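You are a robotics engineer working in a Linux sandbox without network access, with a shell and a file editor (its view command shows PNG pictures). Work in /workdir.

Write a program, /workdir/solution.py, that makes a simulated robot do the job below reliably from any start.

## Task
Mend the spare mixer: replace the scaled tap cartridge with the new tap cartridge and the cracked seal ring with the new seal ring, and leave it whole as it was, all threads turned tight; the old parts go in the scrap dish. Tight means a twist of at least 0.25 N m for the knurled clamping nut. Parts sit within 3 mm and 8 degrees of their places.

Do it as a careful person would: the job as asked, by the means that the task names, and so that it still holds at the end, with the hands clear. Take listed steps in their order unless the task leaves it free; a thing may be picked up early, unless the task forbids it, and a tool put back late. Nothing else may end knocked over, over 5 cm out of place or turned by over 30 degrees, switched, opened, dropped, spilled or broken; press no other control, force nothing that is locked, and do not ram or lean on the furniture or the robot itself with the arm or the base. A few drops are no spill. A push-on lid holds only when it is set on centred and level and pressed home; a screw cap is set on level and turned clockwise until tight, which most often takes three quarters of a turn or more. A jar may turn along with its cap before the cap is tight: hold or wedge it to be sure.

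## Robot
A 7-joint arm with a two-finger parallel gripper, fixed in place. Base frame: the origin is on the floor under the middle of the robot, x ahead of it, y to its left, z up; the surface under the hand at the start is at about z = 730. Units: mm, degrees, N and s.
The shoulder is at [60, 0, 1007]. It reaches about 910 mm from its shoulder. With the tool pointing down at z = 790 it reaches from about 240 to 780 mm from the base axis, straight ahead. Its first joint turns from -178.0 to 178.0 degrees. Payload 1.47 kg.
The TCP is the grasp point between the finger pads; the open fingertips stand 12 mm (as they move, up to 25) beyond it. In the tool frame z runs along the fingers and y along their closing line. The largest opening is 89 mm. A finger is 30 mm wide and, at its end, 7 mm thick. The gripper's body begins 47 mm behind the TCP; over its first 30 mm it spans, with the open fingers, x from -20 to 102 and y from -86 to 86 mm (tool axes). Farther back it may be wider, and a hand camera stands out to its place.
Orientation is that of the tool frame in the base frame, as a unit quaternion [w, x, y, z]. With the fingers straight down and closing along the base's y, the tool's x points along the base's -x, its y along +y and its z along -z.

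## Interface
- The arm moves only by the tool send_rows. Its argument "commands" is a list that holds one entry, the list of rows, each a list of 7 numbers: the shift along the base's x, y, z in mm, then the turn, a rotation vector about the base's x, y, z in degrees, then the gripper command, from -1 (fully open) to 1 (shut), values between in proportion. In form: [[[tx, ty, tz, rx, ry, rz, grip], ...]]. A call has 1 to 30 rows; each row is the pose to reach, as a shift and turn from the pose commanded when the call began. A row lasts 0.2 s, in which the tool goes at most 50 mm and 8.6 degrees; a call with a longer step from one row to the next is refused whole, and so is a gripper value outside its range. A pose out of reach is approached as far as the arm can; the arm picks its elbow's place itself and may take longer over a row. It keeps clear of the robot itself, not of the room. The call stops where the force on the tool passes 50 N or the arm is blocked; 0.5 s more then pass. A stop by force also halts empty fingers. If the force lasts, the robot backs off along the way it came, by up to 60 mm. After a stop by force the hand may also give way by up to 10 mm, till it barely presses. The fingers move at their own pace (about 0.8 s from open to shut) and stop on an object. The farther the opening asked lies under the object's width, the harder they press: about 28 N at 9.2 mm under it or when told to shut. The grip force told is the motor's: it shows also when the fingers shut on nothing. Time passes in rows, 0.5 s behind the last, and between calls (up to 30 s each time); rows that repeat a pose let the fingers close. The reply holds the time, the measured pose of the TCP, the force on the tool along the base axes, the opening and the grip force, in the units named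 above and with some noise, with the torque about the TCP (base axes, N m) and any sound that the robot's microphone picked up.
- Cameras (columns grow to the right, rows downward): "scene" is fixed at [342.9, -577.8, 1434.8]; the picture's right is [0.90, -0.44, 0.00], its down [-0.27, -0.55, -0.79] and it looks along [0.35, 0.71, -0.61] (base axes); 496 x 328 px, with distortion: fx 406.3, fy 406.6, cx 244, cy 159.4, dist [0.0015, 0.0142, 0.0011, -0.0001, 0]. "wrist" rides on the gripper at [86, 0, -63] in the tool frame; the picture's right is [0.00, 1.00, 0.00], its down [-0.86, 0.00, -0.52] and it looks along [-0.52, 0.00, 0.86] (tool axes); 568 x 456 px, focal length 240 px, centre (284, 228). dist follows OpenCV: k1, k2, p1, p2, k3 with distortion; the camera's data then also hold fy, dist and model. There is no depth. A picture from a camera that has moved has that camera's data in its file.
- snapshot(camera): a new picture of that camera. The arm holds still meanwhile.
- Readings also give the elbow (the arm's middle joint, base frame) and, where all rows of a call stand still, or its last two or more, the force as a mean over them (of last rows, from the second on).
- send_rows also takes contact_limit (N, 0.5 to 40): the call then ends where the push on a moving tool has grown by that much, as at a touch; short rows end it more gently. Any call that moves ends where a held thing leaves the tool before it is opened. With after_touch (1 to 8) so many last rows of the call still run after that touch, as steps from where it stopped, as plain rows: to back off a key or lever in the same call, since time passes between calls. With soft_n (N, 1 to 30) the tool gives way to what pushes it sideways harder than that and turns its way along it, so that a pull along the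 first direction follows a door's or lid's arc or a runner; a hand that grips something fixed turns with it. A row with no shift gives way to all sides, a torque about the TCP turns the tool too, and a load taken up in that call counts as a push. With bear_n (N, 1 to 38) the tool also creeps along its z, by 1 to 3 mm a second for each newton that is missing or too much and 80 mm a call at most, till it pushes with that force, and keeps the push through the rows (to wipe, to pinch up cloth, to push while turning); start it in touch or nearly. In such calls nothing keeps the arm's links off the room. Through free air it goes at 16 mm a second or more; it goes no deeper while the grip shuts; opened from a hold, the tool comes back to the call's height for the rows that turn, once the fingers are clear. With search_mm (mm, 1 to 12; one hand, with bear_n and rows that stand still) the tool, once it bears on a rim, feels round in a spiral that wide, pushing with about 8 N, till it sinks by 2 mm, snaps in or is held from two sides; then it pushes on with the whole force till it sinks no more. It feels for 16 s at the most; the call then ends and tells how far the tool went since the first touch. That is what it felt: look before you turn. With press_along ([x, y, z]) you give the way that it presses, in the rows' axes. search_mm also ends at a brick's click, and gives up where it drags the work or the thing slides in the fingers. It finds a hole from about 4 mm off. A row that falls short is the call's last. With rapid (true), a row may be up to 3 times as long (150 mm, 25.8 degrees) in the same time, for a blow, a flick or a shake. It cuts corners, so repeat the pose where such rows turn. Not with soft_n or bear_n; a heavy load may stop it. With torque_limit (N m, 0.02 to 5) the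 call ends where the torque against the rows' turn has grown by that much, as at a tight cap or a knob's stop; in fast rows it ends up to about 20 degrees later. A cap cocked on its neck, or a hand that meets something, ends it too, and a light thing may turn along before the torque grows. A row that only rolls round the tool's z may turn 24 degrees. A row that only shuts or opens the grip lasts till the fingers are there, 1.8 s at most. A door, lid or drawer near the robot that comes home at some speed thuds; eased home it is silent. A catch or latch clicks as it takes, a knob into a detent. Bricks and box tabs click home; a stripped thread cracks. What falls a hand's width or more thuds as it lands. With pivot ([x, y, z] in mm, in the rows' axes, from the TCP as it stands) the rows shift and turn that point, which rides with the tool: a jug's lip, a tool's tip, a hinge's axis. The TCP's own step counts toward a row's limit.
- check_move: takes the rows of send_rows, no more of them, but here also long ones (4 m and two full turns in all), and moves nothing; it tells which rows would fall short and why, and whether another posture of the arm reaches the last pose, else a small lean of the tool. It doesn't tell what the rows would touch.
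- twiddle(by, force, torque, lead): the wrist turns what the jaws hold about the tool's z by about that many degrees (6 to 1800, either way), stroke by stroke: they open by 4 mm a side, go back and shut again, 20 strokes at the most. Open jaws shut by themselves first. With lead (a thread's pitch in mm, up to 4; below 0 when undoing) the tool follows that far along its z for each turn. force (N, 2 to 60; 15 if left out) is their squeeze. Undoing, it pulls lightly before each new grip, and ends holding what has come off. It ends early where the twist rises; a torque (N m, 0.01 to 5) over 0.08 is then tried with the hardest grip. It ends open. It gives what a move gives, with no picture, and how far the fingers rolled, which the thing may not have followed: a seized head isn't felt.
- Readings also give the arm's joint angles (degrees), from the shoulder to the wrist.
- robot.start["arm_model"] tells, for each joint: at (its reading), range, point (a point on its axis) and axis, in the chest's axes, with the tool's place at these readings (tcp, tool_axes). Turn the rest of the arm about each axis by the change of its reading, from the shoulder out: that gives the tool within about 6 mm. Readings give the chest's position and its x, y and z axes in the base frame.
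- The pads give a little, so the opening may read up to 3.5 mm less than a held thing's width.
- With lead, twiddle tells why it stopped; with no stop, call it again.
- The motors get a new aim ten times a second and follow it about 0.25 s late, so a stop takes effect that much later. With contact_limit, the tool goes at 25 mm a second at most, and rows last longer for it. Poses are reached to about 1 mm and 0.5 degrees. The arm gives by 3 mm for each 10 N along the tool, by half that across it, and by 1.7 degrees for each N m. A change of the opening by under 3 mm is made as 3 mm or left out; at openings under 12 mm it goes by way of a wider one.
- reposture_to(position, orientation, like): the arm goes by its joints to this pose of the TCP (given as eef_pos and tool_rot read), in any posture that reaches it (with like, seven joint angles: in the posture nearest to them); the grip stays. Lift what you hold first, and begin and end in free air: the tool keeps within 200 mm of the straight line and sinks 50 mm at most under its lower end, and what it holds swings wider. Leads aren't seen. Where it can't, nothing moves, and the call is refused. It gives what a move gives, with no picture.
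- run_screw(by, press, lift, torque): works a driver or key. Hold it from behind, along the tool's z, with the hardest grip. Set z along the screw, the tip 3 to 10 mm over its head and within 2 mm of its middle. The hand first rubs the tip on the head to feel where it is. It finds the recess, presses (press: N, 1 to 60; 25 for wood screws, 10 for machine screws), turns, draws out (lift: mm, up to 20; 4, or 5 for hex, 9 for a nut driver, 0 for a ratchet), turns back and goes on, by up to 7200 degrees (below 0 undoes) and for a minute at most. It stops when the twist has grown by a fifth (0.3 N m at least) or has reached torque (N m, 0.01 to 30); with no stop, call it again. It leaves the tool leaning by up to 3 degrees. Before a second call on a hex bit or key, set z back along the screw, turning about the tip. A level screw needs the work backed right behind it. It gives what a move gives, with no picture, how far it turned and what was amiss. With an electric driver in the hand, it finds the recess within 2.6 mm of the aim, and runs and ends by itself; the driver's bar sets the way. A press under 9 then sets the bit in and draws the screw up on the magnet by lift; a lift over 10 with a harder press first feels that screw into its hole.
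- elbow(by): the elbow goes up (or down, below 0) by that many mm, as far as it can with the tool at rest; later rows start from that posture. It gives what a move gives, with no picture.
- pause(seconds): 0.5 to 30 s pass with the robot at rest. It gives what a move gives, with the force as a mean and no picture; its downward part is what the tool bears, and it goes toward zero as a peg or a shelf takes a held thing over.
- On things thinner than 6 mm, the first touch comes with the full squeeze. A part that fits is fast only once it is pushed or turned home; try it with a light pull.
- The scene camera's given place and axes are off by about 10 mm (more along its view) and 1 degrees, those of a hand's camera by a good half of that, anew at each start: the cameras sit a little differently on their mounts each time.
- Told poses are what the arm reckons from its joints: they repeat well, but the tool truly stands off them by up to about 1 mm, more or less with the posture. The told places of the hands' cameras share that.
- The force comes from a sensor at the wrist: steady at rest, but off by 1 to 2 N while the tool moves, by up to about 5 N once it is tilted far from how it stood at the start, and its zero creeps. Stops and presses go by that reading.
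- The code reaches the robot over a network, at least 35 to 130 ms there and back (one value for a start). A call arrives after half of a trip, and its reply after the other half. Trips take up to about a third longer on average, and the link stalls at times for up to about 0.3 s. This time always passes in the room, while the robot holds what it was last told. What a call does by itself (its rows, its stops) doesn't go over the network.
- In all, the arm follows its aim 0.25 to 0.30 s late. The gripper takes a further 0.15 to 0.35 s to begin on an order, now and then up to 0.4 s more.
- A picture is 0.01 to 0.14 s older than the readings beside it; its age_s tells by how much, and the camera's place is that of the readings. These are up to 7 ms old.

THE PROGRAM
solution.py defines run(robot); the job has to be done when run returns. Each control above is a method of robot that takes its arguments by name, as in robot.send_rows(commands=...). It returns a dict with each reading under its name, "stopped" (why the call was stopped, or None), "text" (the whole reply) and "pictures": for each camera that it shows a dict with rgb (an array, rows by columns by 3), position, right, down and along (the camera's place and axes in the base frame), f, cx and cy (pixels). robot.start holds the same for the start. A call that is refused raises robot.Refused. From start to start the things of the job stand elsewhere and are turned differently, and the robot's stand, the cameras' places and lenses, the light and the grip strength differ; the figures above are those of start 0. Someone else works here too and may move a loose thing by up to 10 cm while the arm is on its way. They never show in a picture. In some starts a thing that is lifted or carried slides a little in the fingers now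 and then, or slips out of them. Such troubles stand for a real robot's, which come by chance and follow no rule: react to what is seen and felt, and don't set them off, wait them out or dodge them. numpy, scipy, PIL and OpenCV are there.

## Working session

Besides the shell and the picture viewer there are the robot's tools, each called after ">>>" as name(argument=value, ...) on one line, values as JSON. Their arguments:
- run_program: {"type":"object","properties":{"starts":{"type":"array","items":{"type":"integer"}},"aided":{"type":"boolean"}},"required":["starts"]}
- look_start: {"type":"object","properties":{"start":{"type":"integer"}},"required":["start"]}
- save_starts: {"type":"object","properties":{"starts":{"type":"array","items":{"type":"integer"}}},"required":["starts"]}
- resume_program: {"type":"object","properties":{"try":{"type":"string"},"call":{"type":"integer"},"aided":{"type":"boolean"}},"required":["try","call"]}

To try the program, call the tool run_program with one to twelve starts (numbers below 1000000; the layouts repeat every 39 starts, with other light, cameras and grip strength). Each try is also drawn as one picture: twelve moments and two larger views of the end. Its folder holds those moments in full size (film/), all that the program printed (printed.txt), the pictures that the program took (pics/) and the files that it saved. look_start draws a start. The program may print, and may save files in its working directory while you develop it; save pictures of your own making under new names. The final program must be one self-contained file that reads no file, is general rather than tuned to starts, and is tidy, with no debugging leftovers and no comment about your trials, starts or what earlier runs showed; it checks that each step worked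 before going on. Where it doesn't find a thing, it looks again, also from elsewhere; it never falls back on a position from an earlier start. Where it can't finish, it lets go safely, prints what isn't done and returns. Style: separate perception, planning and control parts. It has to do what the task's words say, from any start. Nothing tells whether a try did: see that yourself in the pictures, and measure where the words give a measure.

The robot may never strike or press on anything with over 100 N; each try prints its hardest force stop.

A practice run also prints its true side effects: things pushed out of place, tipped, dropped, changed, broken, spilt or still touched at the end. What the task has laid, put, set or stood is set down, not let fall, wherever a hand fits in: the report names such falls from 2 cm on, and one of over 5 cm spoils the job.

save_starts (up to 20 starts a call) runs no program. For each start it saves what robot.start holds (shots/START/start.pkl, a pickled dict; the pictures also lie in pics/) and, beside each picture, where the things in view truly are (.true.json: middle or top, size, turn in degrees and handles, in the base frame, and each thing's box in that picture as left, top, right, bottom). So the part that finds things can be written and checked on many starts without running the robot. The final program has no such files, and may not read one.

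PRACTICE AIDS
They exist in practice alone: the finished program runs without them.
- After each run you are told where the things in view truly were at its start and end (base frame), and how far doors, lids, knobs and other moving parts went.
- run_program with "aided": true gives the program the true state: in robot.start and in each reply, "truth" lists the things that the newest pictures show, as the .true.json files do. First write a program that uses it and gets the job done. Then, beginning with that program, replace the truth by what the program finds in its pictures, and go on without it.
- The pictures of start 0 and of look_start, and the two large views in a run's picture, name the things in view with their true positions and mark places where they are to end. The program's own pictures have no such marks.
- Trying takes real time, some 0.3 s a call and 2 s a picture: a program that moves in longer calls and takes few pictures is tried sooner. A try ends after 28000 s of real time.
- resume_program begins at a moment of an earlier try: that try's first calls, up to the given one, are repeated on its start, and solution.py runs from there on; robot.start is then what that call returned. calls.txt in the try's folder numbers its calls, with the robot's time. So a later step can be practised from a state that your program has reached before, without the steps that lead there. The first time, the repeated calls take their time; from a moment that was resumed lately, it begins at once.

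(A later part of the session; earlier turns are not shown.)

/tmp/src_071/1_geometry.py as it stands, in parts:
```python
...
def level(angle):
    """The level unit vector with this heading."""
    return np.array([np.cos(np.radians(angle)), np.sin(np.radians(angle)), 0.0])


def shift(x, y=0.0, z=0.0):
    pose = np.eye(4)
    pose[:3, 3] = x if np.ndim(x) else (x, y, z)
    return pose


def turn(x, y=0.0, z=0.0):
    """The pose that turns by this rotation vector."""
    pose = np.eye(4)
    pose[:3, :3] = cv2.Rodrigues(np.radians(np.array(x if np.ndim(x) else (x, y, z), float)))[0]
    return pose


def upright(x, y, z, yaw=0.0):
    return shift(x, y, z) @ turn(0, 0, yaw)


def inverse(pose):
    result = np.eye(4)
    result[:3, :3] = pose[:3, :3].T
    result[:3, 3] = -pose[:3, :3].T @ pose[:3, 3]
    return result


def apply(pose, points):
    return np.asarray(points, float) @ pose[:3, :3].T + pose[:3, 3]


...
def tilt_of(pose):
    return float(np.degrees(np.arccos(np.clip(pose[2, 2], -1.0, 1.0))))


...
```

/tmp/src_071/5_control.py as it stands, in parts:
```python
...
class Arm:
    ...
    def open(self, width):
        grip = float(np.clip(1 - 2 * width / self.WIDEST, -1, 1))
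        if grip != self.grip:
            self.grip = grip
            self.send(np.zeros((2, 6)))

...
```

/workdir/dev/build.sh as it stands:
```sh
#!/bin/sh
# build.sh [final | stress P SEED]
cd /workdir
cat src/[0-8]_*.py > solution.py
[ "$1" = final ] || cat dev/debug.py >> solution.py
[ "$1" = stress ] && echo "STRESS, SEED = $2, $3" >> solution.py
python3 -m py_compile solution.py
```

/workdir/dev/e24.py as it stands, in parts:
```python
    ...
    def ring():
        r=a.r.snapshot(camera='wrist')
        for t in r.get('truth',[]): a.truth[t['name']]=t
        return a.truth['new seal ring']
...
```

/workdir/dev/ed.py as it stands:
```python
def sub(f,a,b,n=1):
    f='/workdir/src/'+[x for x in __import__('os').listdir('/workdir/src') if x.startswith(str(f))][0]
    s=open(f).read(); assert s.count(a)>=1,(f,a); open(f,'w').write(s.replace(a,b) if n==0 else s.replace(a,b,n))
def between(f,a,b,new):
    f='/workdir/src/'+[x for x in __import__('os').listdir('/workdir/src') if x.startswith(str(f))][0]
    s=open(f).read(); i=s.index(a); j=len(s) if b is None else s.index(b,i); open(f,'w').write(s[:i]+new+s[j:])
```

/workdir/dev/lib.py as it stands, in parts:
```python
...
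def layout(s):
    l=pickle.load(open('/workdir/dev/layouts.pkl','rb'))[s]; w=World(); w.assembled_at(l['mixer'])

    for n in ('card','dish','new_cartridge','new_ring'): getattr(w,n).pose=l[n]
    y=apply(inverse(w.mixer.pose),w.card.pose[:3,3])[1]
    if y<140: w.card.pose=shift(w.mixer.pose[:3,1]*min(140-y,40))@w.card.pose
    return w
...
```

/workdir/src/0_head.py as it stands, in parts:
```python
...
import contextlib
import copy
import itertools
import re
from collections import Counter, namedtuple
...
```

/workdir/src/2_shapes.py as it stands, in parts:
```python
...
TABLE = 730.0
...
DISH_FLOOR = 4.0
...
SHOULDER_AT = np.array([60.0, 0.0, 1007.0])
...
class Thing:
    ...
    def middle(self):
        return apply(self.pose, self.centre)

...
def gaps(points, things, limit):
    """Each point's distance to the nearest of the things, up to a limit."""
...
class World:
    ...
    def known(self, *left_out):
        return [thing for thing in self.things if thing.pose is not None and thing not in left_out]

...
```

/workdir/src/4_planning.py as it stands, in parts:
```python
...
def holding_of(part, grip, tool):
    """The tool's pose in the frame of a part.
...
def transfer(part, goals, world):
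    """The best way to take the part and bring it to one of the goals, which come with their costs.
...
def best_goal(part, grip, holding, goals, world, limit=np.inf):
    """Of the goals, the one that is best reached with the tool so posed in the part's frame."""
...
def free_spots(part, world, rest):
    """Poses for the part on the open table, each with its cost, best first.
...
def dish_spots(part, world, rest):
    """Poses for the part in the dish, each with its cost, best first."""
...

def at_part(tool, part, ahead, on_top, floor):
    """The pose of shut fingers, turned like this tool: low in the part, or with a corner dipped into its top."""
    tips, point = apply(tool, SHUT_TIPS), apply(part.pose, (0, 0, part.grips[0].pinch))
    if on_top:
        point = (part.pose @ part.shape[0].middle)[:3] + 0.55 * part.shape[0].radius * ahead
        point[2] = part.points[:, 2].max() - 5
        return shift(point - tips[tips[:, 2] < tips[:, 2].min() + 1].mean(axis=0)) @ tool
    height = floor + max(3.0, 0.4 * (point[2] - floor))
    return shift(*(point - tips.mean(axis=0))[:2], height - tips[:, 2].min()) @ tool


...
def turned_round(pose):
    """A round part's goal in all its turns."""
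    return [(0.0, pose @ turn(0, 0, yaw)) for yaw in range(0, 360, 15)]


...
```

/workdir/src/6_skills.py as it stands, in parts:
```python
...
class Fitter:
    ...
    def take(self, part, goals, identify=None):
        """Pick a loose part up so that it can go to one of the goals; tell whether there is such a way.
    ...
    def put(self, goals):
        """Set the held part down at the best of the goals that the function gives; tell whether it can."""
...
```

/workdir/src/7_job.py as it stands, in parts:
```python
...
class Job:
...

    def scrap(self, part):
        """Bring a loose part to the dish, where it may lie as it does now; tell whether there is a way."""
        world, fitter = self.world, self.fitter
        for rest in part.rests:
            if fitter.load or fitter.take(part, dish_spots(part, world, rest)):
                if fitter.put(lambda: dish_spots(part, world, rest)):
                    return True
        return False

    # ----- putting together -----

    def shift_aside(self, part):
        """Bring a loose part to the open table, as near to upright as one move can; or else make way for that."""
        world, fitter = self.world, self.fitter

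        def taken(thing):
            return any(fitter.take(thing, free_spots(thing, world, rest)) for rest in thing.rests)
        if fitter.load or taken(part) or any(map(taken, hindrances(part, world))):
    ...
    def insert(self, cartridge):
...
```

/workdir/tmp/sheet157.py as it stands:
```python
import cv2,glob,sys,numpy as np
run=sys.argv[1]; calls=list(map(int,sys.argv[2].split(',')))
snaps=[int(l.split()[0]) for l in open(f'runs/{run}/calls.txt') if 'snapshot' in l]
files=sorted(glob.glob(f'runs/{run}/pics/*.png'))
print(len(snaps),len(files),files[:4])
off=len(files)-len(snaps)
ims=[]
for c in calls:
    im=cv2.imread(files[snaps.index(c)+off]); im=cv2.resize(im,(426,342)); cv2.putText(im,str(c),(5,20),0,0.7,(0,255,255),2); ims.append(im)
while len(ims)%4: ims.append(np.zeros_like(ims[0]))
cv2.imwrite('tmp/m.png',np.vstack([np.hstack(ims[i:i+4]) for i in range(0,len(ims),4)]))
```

```bash
cd /workdir; nproc; cp -r src /tmp/src_083; grep -n "class Thing" -A48 src/2_shapes.py; grep -n "def choose_goal" -A14 src/6_skills.py; grep -n "def cartridge_shape" -A12 src/2_shapes.py; grep -n "def ring_height" -A14 src/*.py | cut -d- -f3-; grep -n "def gaps" -A22 src/1_geometry.py; cat dev/ed.py
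```

```text
2
171:class Thing:
172-    """Something on the table, with the pose that it is believed to have (None if unknown)."""
173-
174-    def __init__(self, name, shape, colour, face=(), grips=(), seat=None, period=360, tumbles=(), poised=()):
175-        """The face is a set of points that show the colour, and the seat is its height in the mixer.
176-
177-        Its outline repeats with the period as it turns.  The tumbles are the turns that lay it in
178-        the other ways in which it can rest.  It is put down in those on its way to standing, or
179-        better poised in a way from which it rolls on.
180-        """
181-        self.name, self.shape, self.colour, self.face = name, shape, colour, face
182-        self.grips, self.seat = grips, seat
183-        self.skin = skin_of(shape, 8)
184-        self.centre = (self.skin.min(axis=0) + self.skin.max(axis=0)) / 2
185-        self.radius = float(np.linalg.norm(self.skin - self.centre, axis=1).max())
186-        self.round = all(isinstance(solid, Lathe) for solid in shape)
187-        self.period = 1 if self.round else period
188-        self.standing, *self.tumbled = (self.laid(turned) for turned in (np.eye(4), *tumbles))
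189-        self.poised = [self.laid(turned) for turned in poised]
190-        self.rests = [self.standing, *self.poised, *self.tumbled]
191-        self.pose = self.last_place = None
192-
193-    def laid(self, turned):
194-        """Its pose over a point of the table when it is turned like this."""
195-        pose = turned @ shift(0, 0, -self.centre[2])
196-        return shift(0, 0, -apply(pose, self.skin)[:, 2].min()) @ pose
197-
198-    def yaws(self, pose):
199-        """The turns about the vertical in which it looks different when it lies like this."""
200-        if 10 < tilt_of(pose) < 170:
201-            return range(-180, 180, 12)
202-        return range(-(self.period // 20) * 10, (self.period + 1) // 2, 10)
203-
204-    @property
205-    def middle(self):
206-        return apply(self.pose, self.centre)
207-
208-    @property
209-    def points(self):
210-        return apply(self.pose, self.skin)
211-
212-
213-def gaps(points, things, limit):
214-    """Each point's distance to the nearest of the things, up to a limit."""
215-    gap = np.full(len(points), float(limit))
216-    for thing in things:
217-        near = np.flatnonzero(((points - thing.middle) ** 2).sum(axis=1) < (thing.radius + limit) ** 2)
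218-        for solid in thing.shape if len(near) else ():
219-            local = apply(inverse(thing.pose @ solid.pose), points[near])
345:    def choose_goal(self, goals):
346-        part, hold = next(iter(self.load.items()))
347-        return best_goal(part, self.grip, inverse(hold), goals, self.world)[1]
348-
349-    def release(self, opening=None):
350-        """Let go of what is held and draw the hand back."""
351-        tool, load, self.load = self.arm.tool, self.load, {}
352-        for thing, hold in load.items():
353-            self.world.doubt(thing, tool @ hold)
354-        self.arm.open(opening or self.grip.opening)
355-        self.arm.feel(backed_off(self.arm.aim, next(iter(load)), self.grip.opening), 10, 4.0)
356-
357-    def put(self, goals):
358-        """Set the held part down at the best of the goals that the function gives; tell whether it can."""
359-        part, world = next(iter(self.load)), self.world
50:def cartridge_shape():
51-    """Body, neck, square stem, and last the rib that keys it."""
52-    return [rod(17.3, SHOULDER, np.eye(4), rims=(1, 2), flanks=(1,)),
53-            rod(12, 12, shift(0, 0, SHOULDER), rims=(1, 2), flanks=(1,)),
54-            Block((-4.5, -4.5, 50), (4.5, 4.5, 68), ("top", "sides")),
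55-            Block((-2.7, -19.3, 19), (2.7, -17, SHOULDER))]
56-
57-
58-def ring_shape():
59-    return [Lathe([(20.4, 0), (23.6, 0), (23.6, 8), (20.4, 8)], (0, 1, 2, 3), (1,))]
60-
61-
62-def dish_shape():
src/2_shapes.py:163:def ring_height(ring, cartridge):
    """How far up a standing cartridge the top of a ring's bore is; None if the ring is not round it."""
    if ring.pose is None or cartridge.pose is None or tilt_of(cartridge.pose) > 20:
        return None
    middle = apply(inverse(cartridge.pose), ring.middle)
    return middle[2] + 20.4 * np.sin(np.radians(tilt_of(ring.pose))) if np.hypot(*middle[:2]) < 15 else None


class Thing:
    """Something on the table, with the pose that it is believed to have (None if unknown)."""

    def __init__(self, name, shape, colour, face=(), grips=(), seat=None, period=360, tumbles=(), poised=()):
        """The face is a set of points that show the colour, and the seat is its height in the mixer.

        Its outline repeats with the period as it turns.  The tumbles are the turns that lay it in
def sub(f,a,b,n=1):
    f='/workdir/src/'+[x for x in __import__('os').listdir('/workdir/src') if x.startswith(str(f))][0]
    s=open(f).read(); assert s.count(a)>=1,(f,a); open(f,'w').write(s.replace(a,b) if n==0 else s.replace(a,b,n))
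def between(f,a,b,new):
    f='/workdir/src/'+[x for x in __import__('os').listdir('/workdir/src') if x.startswith(str(f))][0]
    s=open(f).read(); i=s.index(a); j=len(s) if b is None else s.index(b,i); open(f,'w').write(s[:i]+new+s[j:])
```

```bash
cd /workdir; cat > tmp/dishtest.py <<'E'
import os; os.environ['OMP_NUM_THREADS']=os.environ['OPENBLAS_NUM_THREADS']='1'
exec(open('/workdir/dev/lib.py').read())
import multiprocessing as mp
def plan(part,w):
    for rest in part.rests:
        sp=dish_spots(part,w,rest)
        r=transfer(part,sp,w)
        if r:
            grip,tool=r
            return grip,best_goal(part,grip,holding_of(part,grip,tool),sp,w)[1]
def case(a):
    s,k=a; rng=np.random.default_rng(100*s+k); w=layout(s); t=time.time()
    for p in (w.handle,w.dome,w.nut,w.old_ring,w.old_cartridge): p.pose=None
    if k>=1:
        for _ in range(50):
            pose=shift(rng.uniform(40,100)*level(rng.uniform(0,360)))@w.dish.pose@turn(0,0,rng.uniform(-25,25))
            if gaps(apply(pose,w.dish.skin),w.known(w.dish),20).min()>8 and np.linalg.norm((pose[:3,3]-SHOULDER_AT)[:2])<690: w.dish.pose=pose; break
    for p in (w.handle,w.dome,w.nut,w.old_ring,w.old_cartridge): p.pose=free_spots(p,w,p.standing)[0][1]
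    pair=len(unhooking_test(w))
    r=plan(w.old_ring,w)
    if not r: return s,k,'NO RING',pair
    w.old_ring.pose=r[1]; loc=np.round(apply(inverse(w.dish.pose),r[1][:3,3])[:2])
    c=plan(w.old_cartridge,w)
    return s,k,'ok' if c else 'NO CART',pair,loc,c and (c[0].width,np.round(apply(inverse(w.dish.pose),c[1][:3,3])[:2]),round(tilt_of(c[1]))),round(time.time()-t)
def unhooking_test(w): return []
if __name__=='__main__':
    with mp.Pool(2) as P:
        for r in P.imap(case,[(s,k) for k in range(int(sys.argv[1])) for s in range(39)]): print(*r,flush=True)
E
timeout 560 python tmp/dishtest.py 2 > tmp/dish_a.txt; wc -l tmp/dish_a.txt; grep NO tmp/dish_a.txt; head -8 tmp/dish_a.txt
```

```text
78 tmp/dish_a.txt
1 0 NO CART 0 [15. -0.] None 23
0 0 ok 0 [ 0. -0.] (34.7, array([-45.,  24.]), 0) 11
1 0 NO CART 0 [15. -0.] None 23
2 0 ok 0 [15.  0.] (34.7, array([-45.,  24.]), 0) 10
3 0 ok 0 [15.  0.] (34.7, array([-30.,   0.]), 0) 8
4 0 ok 0 [15. -0.] (34.7, array([-45., -24.]), 0) 10
5 0 ok 0 [-15.   0.] (34.7, array([ 30., -24.]), 0) 8
6 0 ok 0 [-15.   0.] (34.7, array([ 30., -12.]), 0) 7
7 0 ok 0 [15.  0.] (34.7, array([-30., -12.]), 0) 9
```

```bash
cd /workdir; python - <<'E'
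exec(open('dev/ed.py').read())
sub(4,'''def at_part(tool, part, ahead, on_top, floor):''','''def spots_in_ring(ring):
    """The poses in which a cartridge stands inside a ring that lies flat in the dish."""
    flat = abs(ring.pose[2, 2]) > 0.98
    return turned_round(upright(*ring.middle[:2], TABLE + DISH_FLOOR, 0)) if flat else []


def at_part(tool, part, ahead, on_top, floor):''')
between(7,'''    def scrap(self, part):''','''    # ----- putting together -----''','''    def scrap(self, part):
        """Bring a loose part to the dish, where it may lie as it does now; tell whether there is a way.

        If the hand has no room to stand the cartridge beside the ring, it goes inside the ring.
        """
        world, fitter = self.world, self.fitter
        choices = [functools.partial(dish_spots, part, world, rest) for rest in part.rests]
        if part is world.old_cartridge:
            choices.insert(1, functools.partial(spots_in_ring, world.old_ring))
        return any((fitter.load or fitter.take(part, goals())) and fitter.put(goals) for goals in choices)

''')
sub(0,'import copy\n','import copy\nimport functools\n')
E
grep -n "def upright" -A4 src/1_geometry.py
cat > tmp/dishtest2.py <<'E'
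import os; os.environ['OMP_NUM_THREADS']=os.environ['OPENBLAS_NUM_THREADS']='1'
exec(open('/workdir/dev/lib.py').read())
import multiprocessing as mp
def plan(part,w):
    for i,sp in enumerate((dish_spots(part,w,part.standing),spots_in_ring(w.old_ring))):
        r=transfer(part,sp,w)
        if r: return i,r[0].width
def case(a):
    s,k=a; rng=np.random.default_rng(100*s+k); w=layout(s); t=time.time()
    for p in (w.handle,w.dome,w.nut,w.old_ring,w.old_cartridge): p.pose=None
    if k%2:
        for _ in range(50):
            pose=shift(rng.uniform(40,100)*level(rng.uniform(0,360)))@w.dish.pose@turn(0,0,rng.uniform(-25,25))
            if gaps(apply(pose,w.dish.skin),w.known(w.dish),20).min()>8 and np.linalg.norm((pose[:3,3]-SHOULDER_AT)[:2])<690: w.dish.pose=pose; break
    for p in (w.handle,w.dome,w.nut,w.old_cartridge): p.pose=free_spots(p,w,p.standing)[0][1]
    xy=rng.uniform(-1,1,2)*((50,32) if k>1 else (22,14)); w.old_ring.pose=w.dish.pose@shift(*xy,DISH_FLOOR)
    c=plan(w.old_cartridge,w)
    return s,k,'ok' if c else 'NO CART',np.round(xy),c,round(time.time()-t)
if __name__=='__main__':
    with mp.Pool(2) as P:
        for r in P.imap(case,[(s,k) for k in range(int(sys.argv[1])) for s in range(39)]): print(*r,flush=True)
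E
timeout 570 python tmp/dishtest2.py 6 > tmp/dish_b.txt; wc -l tmp/dish_b.txt; grep -E "NO|\(1," tmp/dish_b.txt
```

```text
41:def upright(x, y, z, yaw=0.0):
42-    return shift(x, y, z) @ turn(0, 0, yaw)
43-
44-
45-def inverse(pose):
234 tmp/dish_b.txt
1 0 ok [15.  3.] (1, 34.7) 14
2 3 ok [12. -4.] (1, 34.7) 14
```

```bash
cd /workdir; dev/build.sh; cat dev/sum2.sh
```

```text
#!/bin/sh
# sum2.sh RUN : one line for each try, with the odd events counted
for d in /workdir/runs/$1_*; do echo "$(basename $d) $(tail -1 $d/trace.txt | awk '{print $1}')c drops $(grep -c 'TROUBLE Lost the part slipped' $d/trace.txt) unconf $(grep -c 'confirmed False' $d/trace.txt) shove $(grep -c ' shoving' $d/trace.txt) $(grep -hE 'Not done|CRASH' $d/printed.txt | cut -c1-110)"; grep -E "TROUBLE|CRASH|force on the tool passed|blocked|heard.*crack|contact_limit.: 25.*touch" $d/trace.txt | grep -v "slipped out" | sed -E 's/ +/ /g' | cut -c1-130 | head -${2:-4}; done
```

>>> run_program(starts=[157,1], aided=true)

```text
start 157: the program ran to its end; ended at 790 s after 319 calls; force stops 0; side effects: none; picture: runs/084_start157/film.png
truly, at the start (base frame, mm): new tap cartridge middle [715.0, 239.0, 764.0], turned -175.0 degrees; new seal ring middle [506.0, 95.0, 734.0], turned 70.0 degrees; dome cover middle [615.0, 7.0, 854.0], turned -90.0 degrees; tap handle middle [615.0, -32.0, 889.0], turned -90.0 degrees; scrap dish top [632.0, -182.0, 734.0], turned -67.0 degrees
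truly, at the end (base frame, mm): dome cover middle [615.0, 7.0, 854.0], turned -88.0 degrees; tap handle middle [616.0, -31.0, 889.0], turned -89.0 degrees; scaled tap cartridge middle [636.0, -194.0, 768.0], turned -152.0 degrees; cracked seal ring middle [636.0, -194.0, 738.0], turned -131.0 degrees; scrap dish top [632.0, -182.0, 734.0], turned -67.0 degrees; scrap dish middle [632.0, -182.0, 744.0], turned -67.0 degrees; tap leaflet middle [862.0, -130.0, 863.0], turned -88.0 degrees
The mixer is mended.

start 1: the program ran to its end; ended at 772 s after 314 calls; force stops 0; side effects: none; picture: runs/084_start1/film.png
truly, at the start (base frame, mm): new tap cartridge middle [714.0, 239.0, 764.0], turned -175.0 degrees; new seal ring middle [506.0, 96.0, 734.0], turned 70.0 degrees; dome cover middle [615.0, 8.0, 854.0], turned -90.0 degrees; tap handle middle [615.0, -31.0, 889.0], turned -90.0 degrees; scrap dish top [632.0, -182.0, 734.0], turned -67.0 degrees
truly, at the end (base frame, mm): dome cover middle [615.0, 8.0, 854.0], turned -89.0 degrees; tap handle middle [615.0, -31.0, 889.0], turned -90.0 degrees; scaled tap cartridge middle [638.0, -192.0, 768.0], turned -168.0 degrees; cracked seal ring middle [637.0, -193.0, 738.0], turned -148.0 degrees; scrap dish top [632.0, -182.0, 734.0], turned -67.0 degrees; tap leaflet middle [862.0, -129.0, 863.0], turned -88.0 degrees; scrap dish middle [632.0, -182.0, 744.0], turned -67.0 degrees
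The mixer is mended.
```

```bash
cd /workdir; dev/build.sh final; awk 'length>120' solution.py | wc -l; md5sum solution.py
```

```text
0
f2d00c1544da55eb7674b8bd0f984802  solution.py
```

>>> run_program(starts=[168,169,170,171,172,173,174,175,176,177,178,179], aided=false)

```text
start 168: the program ran to its end; ended at 697 s after 280 calls; force stops 0; side effects: none; picture: runs/085_start168/film.png
truly, at the start (base frame, mm): new tap cartridge middle [503.0, 98.0, 764.0], turned -45.0 degrees; new seal ring middle [605.0, 167.0, 734.0], turned -57.0 degrees; dome cover middle [615.0, 58.0, 854.0], turned -90.0 degrees; tap handle middle [615.0, 19.0, 889.0], turned -90.0 degrees; scrap dish top [633.0, -156.0, 734.0], turned -68.0 degrees
truly, at the end (base frame, mm): dome cover middle [615.0, 58.0, 854.0], turned -89.0 degrees; tap handle middle [617.0, 19.0, 889.0], turned -88.0 degrees; scaled tap cartridge middle [638.0, -167.0, 768.0], turned 171.0 degrees; cracked seal ring middle [637.0, -169.0, 738.0], turned 172.0 degrees; scrap dish top [633.0, -156.0, 734.0], turned -68.0 degrees; tap leaflet middle [861.0, 62.0, 863.0], turned -88.0 degrees; scrap dish middle [633.0, -156.0, 744.0], turned -68.0 degrees
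The mixer is mended.

start 169: the program ran to its end; ended at 683 s after 270 calls; force stops 0; side effects: none; picture: runs/085_start169/film.png
truly, at the start (base frame, mm): new tap cartridge middle [523.0, 268.0, 764.0], turned 6.0 degrees; new seal ring middle [521.0, 97.0, 734.0], turned 177.0 degrees; dome cover middle [615.0, 58.0, 854.0], turned -90.0 degrees; tap handle middle [615.0, 19.0, 889.0], turned -90.0 degrees; scrap dish top [609.0, -200.0, 734.0], turned -122.0 degrees
truly, at the end (base frame, mm): dome cover middle [615.0, 58.0, 854.0], turned -88.0 degrees; tap handle middle [616.0, 19.0, 889.0], turned -88.0 degrees; scaled tap cartridge middle [601.0, -212.0, 768.0], turned 118.0 degrees; cracked seal ring middle [602.0, -212.0, 738.0], turned 121.0 degrees; scrap dish top [609.0, -200.0, 734.0], turned -122.0 degrees; tap leaflet middle [841.0, -66.0, 863.0], turned -98.0 degrees; scrap dish middle [609.0, -200.0, 744.0], turned -122.0 degrees
The mixer is mended.

start 170: the program ran to its end; ended at 706 s after 273 calls; force stops 0; side effects: none; picture: runs/085_start170/film.png
truly, at the start (base frame, mm): new tap cartridge middle [579.0, 96.0, 764.0], turned -59.0 degrees; new seal ring middle [741.0, 40.0, 734.0], turned -86.0 degrees; dome cover middle [665.0, 58.0, 854.0], turned -90.0 degrees; tap handle middle [665.0, 19.0, 889.0], turned -90.0 degrees; scrap dish top [673.0, -163.0, 734.0], turned -111.0 degrees
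truly, at the end (base frame, mm): dome cover middle [665.0, 58.0, 854.0], turned -89.0 degrees; tap handle middle [666.0, 19.0, 889.0], turned -89.0 degrees; scaled tap cartridge middle [661.0, -191.0, 768.0], turned 159.0 degrees; cracked seal ring middle [662.0, -192.0, 738.0], turned 161.0 degrees; scrap dish top [673.0, -163.0, 734.0], turned -111.0 degrees; tap leaflet middle [924.0, 28.0, 863.0], turned -90.0 degrees; scrap dish middle [673.0, -163.0, 744.0], turned -111.0 degrees
The mixer is mended.

start 171: the program ran to its end; ended at 1069 s after 437 calls; force stops 0; side effects: none; picture: runs/085_start171/film.png
truly, at the start (base frame, mm): new tap cartridge middle [615.0, 132.0, 764.0], turned -10.0 degrees; new seal ring middle [788.0, 157.0, 734.0], turned -140.0 degrees; dome cover middle [715.0, 58.0, 854.0], turned -90.0 degrees; tap handle middle [715.0, 19.0, 889.0], turned -90.0 degrees; scrap dish top [616.0, -185.0, 734.0], turned -52.0 degrees
truly, at the end (base frame, mm): dome cover middle [715.0, 58.0, 854.0], turned -89.0 degrees; tap handle middle [716.0, 19.0, 889.0], turned -89.0 degrees; scaled tap cartridge middle [619.0, -183.0, 768.0], turned 128.0 degrees; cracked seal ring middle [620.0, -183.0, 738.0], turned 130.0 degrees; scrap dish top [616.0, -185.0, 734.0], turned -52.0 degrees; tap leaflet middle [974.0, 28.0, 863.0], turned -90.0 degrees; scrap dish middle [616.0, -185.0, 744.0], turned -52.0 degrees
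The mixer is mended.

start 172: the program ran to its end; ended at 762 s after 320 calls; force stops 0; side effects: none; picture: runs/085_start172/film.png
truly, at the start (base frame, mm): new tap cartridge middle [710.0, 21.0, 764.0], turned 47.0 degrees; new seal ring middle [499.0, 293.0, 734.0], turned 169.0 degrees; dome cover middle [665.0, 157.0, 854.0], turned -90.0 degrees; tap handle middle [665.0, 118.0, 889.0], turned -90.0 degrees; scrap dish top [550.0, -128.0, 734.0], turned -54.0 degrees; scrap dish middle [550.0, -128.0, 744.0], turned -54.0 degrees
truly, at the end (base frame, mm): dome cover middle [665.0, 157.0, 854.0], turned -90.0 degrees; tap handle middle [666.0, 119.0, 889.0], turned -89.0 degrees; scaled tap cartridge middle [550.0, -128.0, 768.0], turned -52.0 degrees; cracked seal ring middle [550.0, -128.0, 738.0], turned -56.0 degrees; scrap dish top [550.0, -128.0, 734.0], turned -54.0 degrees; tap leaflet middle [905.0, 207.0, 863.0], turned -97.0 degrees; scrap dish middle [550.0, -128.0, 744.0], turned -54.0 degrees
The mixer is mended.

start 173: the program ran to its end; ended at 648 s after 259 calls; force stops 0; side effects: none; picture: runs/085_start173/film.png
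truly, at the start (base frame, mm): new tap cartridge middle [602.0, 104.0, 764.0], turned 37.0 degrees; new seal ring middle [413.0, -3.0, 734.0], turned 76.0 degrees; dome cover middle [615.0, -42.0, 854.0], turned -90.0 degrees; tap handle middle [615.0, -81.0, 889.0], turned -90.0 degrees; scrap dish top [481.0, -257.0, 734.0], turned -110.0 degrees
truly, at the end (base frame, mm): dome cover middle [615.0, -42.0, 854.0], turned -89.0 degrees; tap handle middle [615.0, -81.0, 889.0], turned -90.0 degrees; scaled tap cartridge middle [476.0, -269.0, 768.0], turned -139.0 degrees; cracked seal ring middle [476.0, -269.0, 738.0], turned -136.0 degrees; scrap dish top [481.0, -257.0, 734.0], turned -110.0 degrees; tap leaflet middle [803.0, -26.0, 863.0], turned -96.0 degrees; scrap dish middle [481.0, -257.0, 744.0], turned -110.0 degrees
The mixer is mended.

start 174: the program ran to its end; ended at 673 s after 268 calls; force stops 0; side effects: none; picture: runs/085_start174/film.png
truly, at the start (base frame, mm): new tap cartridge middle [606.0, 197.0, 764.0], turned 48.0 degrees; new seal ring middle [543.0, -41.0, 734.0], turned 9.0 degrees; dome cover middle [615.0, 8.0, 854.0], turned -90.0 degrees; tap handle middle [615.0, -31.0, 889.0], turned -90.0 degrees; scrap dish top [532.0, -202.0, 734.0], turned -63.0 degrees; scrap dish middle [532.0, -202.0, 744.0], turned -63.0 degrees
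truly, at the end (base frame, mm): dome cover middle [615.0, 8.0, 854.0], turned -90.0 degrees; tap handle middle [615.0, -31.0, 889.0], turned -90.0 degrees; scaled tap cartridge middle [540.0, -212.0, 768.0], turned 149.0 degrees; cracked seal ring middle [541.0, -213.0, 738.0], turned 150.0 degrees; scrap dish top [532.0, -202.0, 734.0], turned -63.0 degrees; tap leaflet middle [851.0, -120.0, 863.0], turned -98.0 degrees; scrap dish middle [532.0, -202.0, 744.0], turned -63.0 degrees
The mixer is mended.

start 175: the program ran to its end; ended at 845 s after 352 calls; force stops 0; side effects: none; picture: runs/085_start175/film.png
truly, at the start (base frame, mm): new tap cartridge middle [673.0, 102.0, 764.0], turned 74.0 degrees; new seal ring middle [552.0, 19.0, 734.0], turned 45.0 degrees; dome cover middle [715.0, 8.0, 854.0], turned -90.0 degrees; tap handle middle [715.0, -31.0, 889.0], turned -90.0 degrees; scrap dish top [733.0, -305.0, 734.0], turned -108.0 degrees
truly, at the end (base frame, mm): dome cover middle [715.0, 8.0, 854.0], turned -89.0 degrees; tap handle middle [715.0, -31.0, 889.0], turned -91.0 degrees; scaled tap cartridge middle [723.0, -253.0, 768.0], turned -159.0 degrees; cracked seal ring middle [731.0, -320.0, 738.0], turned 101.0 degrees; scrap dish top [734.0, -305.0, 734.0], turned -108.0 degrees; tap leaflet middle [908.0, 45.0, 863.0], turned -75.0 degrees; scrap dish middle [734.0, -305.0, 744.0], turned -108.0 degrees
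The mixer is mended.

start 176: the program ran to its end; ended at 771 s after 318 calls; force stops 0; side effects: none; picture: runs/085_start176/film.png
truly, at the start (base frame, mm): new tap cartridge middle [586.0, -10.0, 764.0], turned 7.0 degrees; new seal ring middle [679.0, 194.0, 734.0], turned -10.0 degrees; dome cover middle [615.0, 108.0, 854.0], turned -90.0 degrees; tap handle middle [615.0, 69.0, 889.0], turned -90.0 degrees; scrap dish top [513.0, -185.0, 734.0], turned -65.0 degrees
truly, at the end (base frame, mm): dome cover middle [615.0, 108.0, 854.0], turned -98.0 degrees; tap handle middle [615.0, 69.0, 889.0], turned -89.0 degrees; scaled tap cartridge middle [508.0, -172.0, 768.0], turned -65.0 degrees; cracked seal ring middle [509.0, -173.0, 738.0], turned -67.0 degrees; scrap dish top [513.0, -185.0, 734.0], turned -65.0 degrees; tap leaflet middle [870.0, 84.0, 863.0], turned -90.0 degrees; scrap dish middle [513.0, -185.0, 744.0], turned -65.0 degrees
The mixer is mended.

start 177: the program ran to its end; ended at 714 s after 299 calls; force stops 0; side effects: none; picture: runs/085_start177/film.png
truly, at the start (base frame, mm): new tap cartridge middle [678.0, 256.0, 764.0], turned -91.0 degrees; new seal ring middle [588.0, 128.0, 734.0], turned -146.0 degrees; dome cover middle [665.0, 107.0, 854.0], turned -90.0 degrees; tap handle middle [665.0, 68.0, 889.0], turned -90.0 degrees; scrap dish top [566.0, -169.0, 734.0], turned -119.0 degrees
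truly, at the end (base frame, mm): dome cover middle [665.0, 108.0, 854.0], turned -89.0 degrees; tap handle middle [669.0, 69.0, 889.0], turned -85.0 degrees; scaled tap cartridge middle [556.0, -181.0, 768.0], turned -89.0 degrees; cracked seal ring middle [557.0, -181.0, 738.0], turned -89.0 degrees; scrap dish top [566.0, -169.0, 734.0], turned -119.0 degrees; tap leaflet middle [874.0, 11.0, 863.0], turned -97.0 degrees; scrap dish middle [566.0, -169.0, 744.0], turned -119.0 degrees
The mixer is mended.

start 178: the program ran to its end; ended at 699 s after 280 calls; force stops 0; side effects: none; picture: runs/085_start178/film.png
truly, at the start (base frame, mm): new tap cartridge middle [565.0, -42.0, 764.0], turned 8.0 degrees; new seal ring middle [684.0, -108.0, 734.0], turned 150.0 degrees; dome cover middle [715.0, 58.0, 854.0], turned -90.0 degrees; tap handle middle [715.0, 19.0, 889.0], turned -90.0 degrees; scrap dish top [696.0, -257.0, 734.0], turned -91.0 degrees
truly, at the end (base frame, mm): dome cover middle [715.0, 58.0, 854.0], turned -89.0 degrees; tap handle middle [715.0, 19.0, 889.0], turned -90.0 degrees; scaled tap cartridge middle [700.0, -272.0, 768.0], turned 119.0 degrees; cracked seal ring middle [700.0, -271.0, 738.0], turned 121.0 degrees; scrap dish top [698.0, -260.0, 734.0], turned -91.0 degrees; tap leaflet middle [961.0, 40.0, 863.0], turned -84.0 degrees; scrap dish middle [698.0, -260.0, 744.0], turned -91.0 degrees
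The mixer is mended.

start 179: the program ran to its end; ended at 704 s after 274 calls; force stops 0; side effects: none; picture: runs/085_start179/film.png
truly, at the start (base frame, mm): new tap cartridge middle [616.0, 309.0, 764.0], turned 61.0 degrees; new seal ring middle [469.0, 280.0, 734.0], turned -79.0 degrees; dome cover middle [615.0, 158.0, 854.0], turned -90.0 degrees; tap handle middle [615.0, 119.0, 889.0], turned -90.0 degrees; scrap dish top [552.0, -47.0, 734.0], turned -73.0 degrees
truly, at the end (base frame, mm): dome cover middle [615.0, 158.0, 854.0], turned -90.0 degrees; tap handle middle [615.0, 119.0, 889.0], turned -90.0 degrees; scaled tap cartridge middle [557.0, -61.0, 768.0], turned 138.0 degrees; cracked seal ring middle [557.0, -61.0, 738.0], turned 138.0 degrees; scrap dish top [552.0, -47.0, 734.0], turned -73.0 degrees; tap leaflet middle [840.0, 170.0, 863.0], turned -90.0 degrees; scrap dish middle [552.0, -47.0, 744.0], turned -73.0 degrees
The mixer is mended.
```

```bash
cd /workdir; cat tmp/yaws.py | head -30; tail -62 runs/085_start177/calls.txt | awk '{printf "%s:%s:%s ", $1,$2,substr($4,1,4)}'; echo; cat runs/085_start177/pics/$(ls runs/085_start177/pics | grep json | tail -1) | tr -d ' \n' | cut -c1-600; grep -n "def set_on" -A42 src/6_skills.py
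```

```text
exec(open('/workdir/dev/lib.py').read())
for r in sys.argv[1:]:
  for d in sorted(glob.glob(f'/workdir/runs/{r}_*')):
    L=Log(os.path.basename(d)); ks=sorted(L.E); h0=next(L.E[k]['truth']['tap handle'] for k in ks if 'tap handle' in L.E[k]['truth'])
    h1=next(L.E[k]['truth']['tap handle'] for k in ks[::-1] if 'tap handle' in L.E[k]['truth'])
    cs=[int(wrap(t['yaw']-h0['yaw'])) for k in ks for t in [L.E[k]['truth'].get('new tap cartridge')] if t and abs(t['centre'][2]-856)<2]
    cs=[c for i,c in enumerate(cs) if i==0 or c!=cs[i-1]]
    print(os.path.basename(d),cs,'handle',int(wrap(h1['yaw']-h0['yaw'])),np.array(h1['centre'])-h0['centre'])
238:556.9:send 239:558.5:send 240:561.9:send 241:564.0:send 242:570.6:send 243:572.0:send 244:575.4:send 245:577.5:send 246:584.1:send 247:585.5:send 248:589.7:send 249:592.6:send 250:599.3:send 251:600.7:send 252:604.1:send 253:606.2:send 254:607.6:send 255:609.0:send 256:609.8:send 257:611.7:send 258:612.7:send 259:614.1:send 260:616.3:send 261:617.8:send 262:618.8:elbo 263:623.7:send 264:623.7:snap 265:625.2:send 266:629.0:send 267:631.1:send 268:632.5:send 269:637.0:send 270:637.1:snap 271:643.9:send 272:648.8:send 273:655.2:send 274:656.6:send 275:658.6:send 276:661.8:send 277:663.0:send 278:667.7:send 279:667.7:snap 280:669.4:send 281:672.4:send 282:674.5:send 283:675.9:send 284:680.4:send 285:680.4:snap 286:681.9:send 287:687.1:send 288:692.6:send 289:693.4:send 290:694.7:send 291:696.5:send 292:702.1:send 293:702.1:snap 294:706.2:send 295:706.3:snap 296:710.6:send 297:710.9:snap 298:714.0:send 299:714.0:snap 
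{"position":[788.1,114.7,1041.9],"right":[0.2682,-0.9634,-0.0002],"down":[-0.8251,-0.2297,0.5163],"along":[-0.4974,-0.1383,-0.8565],"f":240.0,"cx":284.0,"cy":228.0,"age_s":0.112}
400:    def set_on(self, goals, slack, force, width):
401-        """Lower the held part to within the slack of a goal on the mixer; give the tool pose that has it there.
402-
403-        Where it does not go on, it is put aside for a fresh grip.
404-        """
405-        part = next(iter(self.load))
406-        for _ in range(2):
407-            goal = self.choose_goal(goals)
408-            if goal is None:
409-                break
410-            self.go(over_stack(self.tool_for(goal), self.load.items(), self.world))
411-            self.check_hold(self.look())
412-            tool = self.tool_for(goal)
413-            self.go(over_stack(tool, self.load.items(), self.world))
414-            if self.lower_onto(tool, slack, force, width):
415-                return tool
416-            self.lift_clear()
417-        self.park()
418-        raise Trouble(f"the {part.name} does not go on the mixer")
419-
420-    def sink(self, tool, force=4.0):
421-        """Go straight down to a touch; give how far that is short of the tool pose."""
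422-        self.arm.feel(shift(0, 0, tool[2, 3] - 3 - self.arm.aim[2, 3]) @ self.arm.aim, force)
423-        return self.arm.tool[2, 3] - tool[2, 3]
424-
425-    def lower_onto(self, tool, slack, force, width):
426-        """Lower the held part to within the slack of its place, feeling for the way where it sticks."""
427-        for _ in range(3):
428-            if self.sink(tool) <= slack:
429-                return True
430-            self.arm.search(force, width)
431-        return self.arm.tool[2, 3] - tool[2, 3] <= slack
432-
433-    def hop_down(self, tool):
434-        """Lower a ring round a loose cartridge, which a push would drag: where it catches, try beside."""
435-        across = unit(tool[:3, 0] * (1, 1, 0))
436-        for x, y in ((2, 0), (-2, 0), (0, 1.8), (0, -1.8), (4, 0), (-4, 0), (0, 0)):
437-            if self.sink(tool, 2.5) < 10:
438-                return
439-            self.arm.lift(4)
440-            height = self.arm.aim[2, 3] - tool[2, 3]
441-            self.arm.move(line(self.arm.aim, shift(x * across + y * np.cross(UP, across) + height * UP) @ tool))
442-
```

View /workdir/runs/085_start177/film.png

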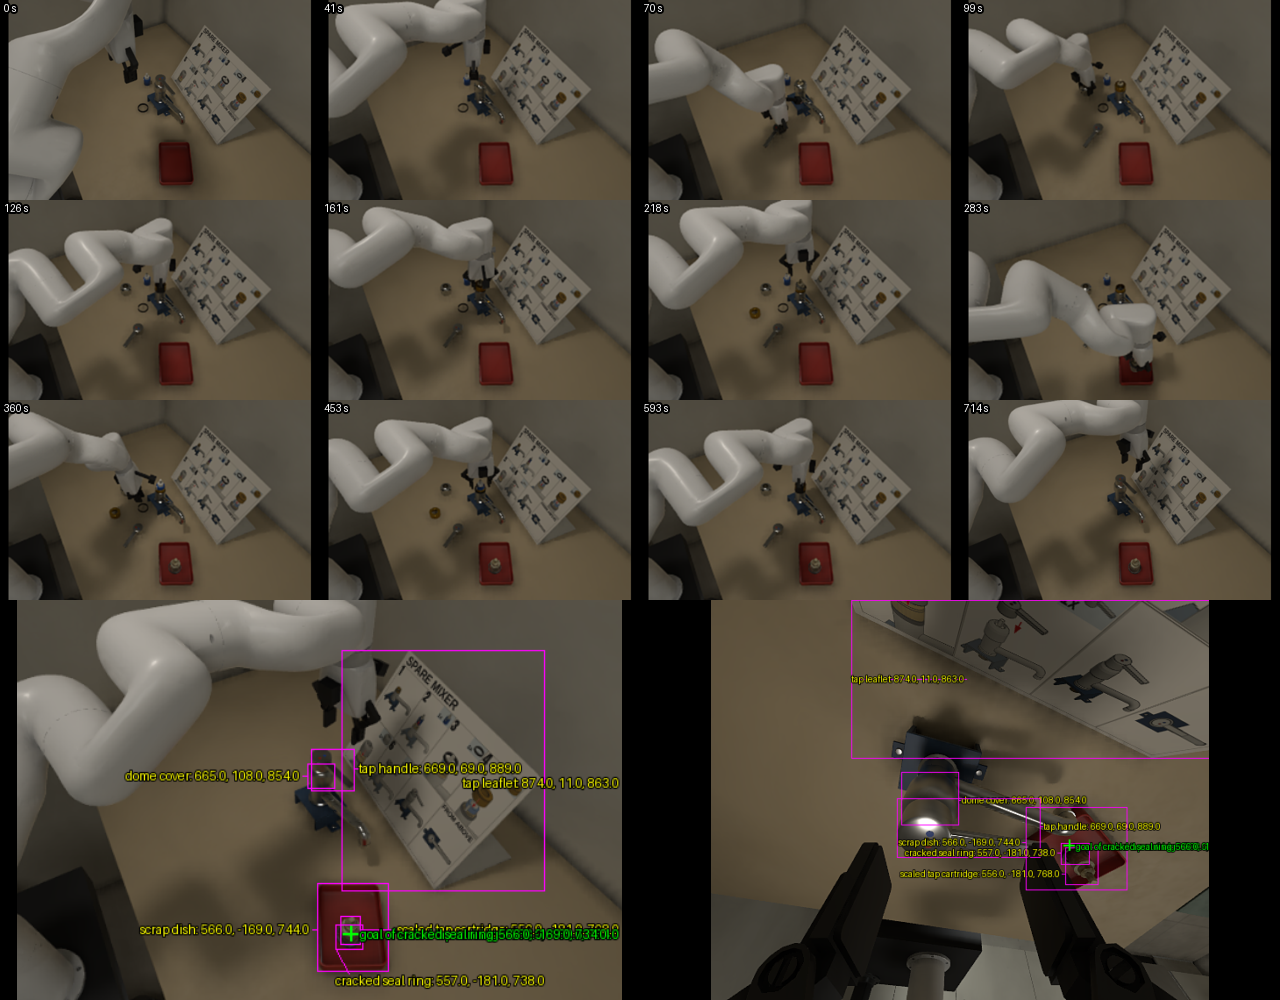

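```bash
cd /workdir; dev/build.sh
```

```text
(no output)
```

>>> run_program(starts=[176,177], aided=true)

```text
start 176: the program ran to its end; ended at 688 s after 280 calls; force stops 0; side effects: none; picture: runs/086_start176/film.png
truly, at the start (base frame, mm): new tap cartridge middle [586.0, -10.0, 764.0], turned 7.0 degrees; new seal ring middle [679.0, 194.0, 734.0], turned -10.0 degrees; dome cover middle [615.0, 108.0, 854.0], turned -90.0 degrees; tap handle middle [615.0, 69.0, 889.0], turned -90.0 degrees; scrap dish top [513.0, -185.0, 734.0], turned -65.0 degrees
truly, at the end (base frame, mm): dome cover middle [615.0, 108.0, 854.0], turned -89.0 degrees; tap handle middle [615.0, 69.0, 889.0], turned -89.0 degrees; scaled tap cartridge middle [508.0, -171.0, 768.0], turned -95.0 degrees; cracked seal ring middle [508.0, -171.0, 738.0], turned -94.0 degrees; scrap dish top [513.0, -185.0, 734.0], turned -65.0 degrees; tap leaflet middle [870.0, 84.0, 863.0], turned -90.0 degrees; scrap dish middle [513.0, -185.0, 744.0], turned -65.0 degrees
The mixer is mended.

start 177: the program ran to its end; ended at 637 s after 261 calls; force stops 0; side effects: none; picture: runs/086_start177/film.png
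truly, at the start (base frame, mm): new tap cartridge middle [678.0, 256.0, 764.0], turned -91.0 degrees; new seal ring middle [588.0, 128.0, 734.0], turned -146.0 degrees; dome cover middle [665.0, 107.0, 854.0], turned -90.0 degrees; tap handle middle [665.0, 68.0, 889.0], turned -90.0 degrees; scrap dish top [566.0, -169.0, 734.0], turned -119.0 degrees
truly, at the end (base frame, mm): dome cover middle [665.0, 108.0, 854.0], turned -90.0 degrees; tap handle middle [666.0, 69.0, 889.0], turned -88.0 degrees; scaled tap cartridge middle [559.0, -180.0, 768.0], turned -150.0 degrees; cracked seal ring middle [560.0, -179.0, 738.0], turned -148.0 degrees; scrap dish top [566.0, -169.0, 734.0], turned -119.0 degrees; tap leaflet middle [874.0, 11.0, 863.0], turned -97.0 degrees; scrap dish middle [566.0, -169.0, 744.0], turned -119.0 degrees
The mixer is mended.
```

```bash
cd /workdir; S=$(grep snapshot runs/085_start177/calls.txt | awk '$1>125{printf "%s,",$1}' | sed 's/,$//'); echo $S; sed -i 's/(426,342)/(320,257)/; s/%4/%6/; s/i:i+4/i:i+6/; s/len(ims),4/len(ims),6/' tmp/sheet157.py; python tmp/sheet157.py 085_start177 $S; cat dev/exp.py
```

```text
127,129,132,135,140,147,156,158,160,162,165,171,177,179,192,194,203,213,215,217,219,221,227,264,270,279,285,293,295,297,299
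51 53 ['runs/085_start177/pics/000_scene.png', 'runs/085_start177/pics/000_wrist.png', 'runs/085_start177/pics/002_wrist.png', 'runs/085_start177/pics/006_wrist.png']
# exp.py RUN CALL script.py : solution.py = program + overlay + beliefs of that moment + script (def exp(job, fitter, arm, world))
import sys,os,pickle,glob,numpy as np
run,call,script=sys.argv[1],int(sys.argv[2]),sys.argv[3]
L=pickle.load(open(f'/workdir/runs/{run}/log.pkl','rb')); e=[x for x in L if x['call']<=call][-1]; nxt=[x for x in L if x['call']>=call][0]
os.system('/workdir/dev/build.sh')
t=lambda a: None if a is None else np.round(a,5).tolist()
state=dict(mount=t(L[-1]['mount']),table=t(e['table']),poses={n:t(p) for n,p in nxt['poses'].items()})
open('/workdir/solution.py','a').write(f'''
STATE={state!r}
{open(script).read()}
def T(*names):
    DBG['job'].fitter.look()
    a=DBG['job'].arm
    say('  tcp',a.tool[:3,3],'w',a.width,'F',a.force,[(n.split()[0],t.get('centre'),t['yaw'],t.get('tilt')) for n,t in DBG['truth'].items() if any(k in n for k in names)])
def _run(robot):
    robot.start=dict(robot.start); robot.start['pictures']=robot.snapshot(camera='wrist')['pictures']
    job=Job(robot); f=job.fitter; f.camera.mount=np.array(STATE['mount']); f.camera.table_colour=np.float32(STATE['table']); f.first_picture=None
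    for t in job.world.things:
        p=STATE['poses'][t.name]
        if p is not None: t.pose=np.array(p); t.last_place=t.middle
    job.arm.grip=1.0 if robot.start['gripper_force']>10 else 1-2*job.arm.width/89
    exp(job,f,job.arm,job.world)
''')
```

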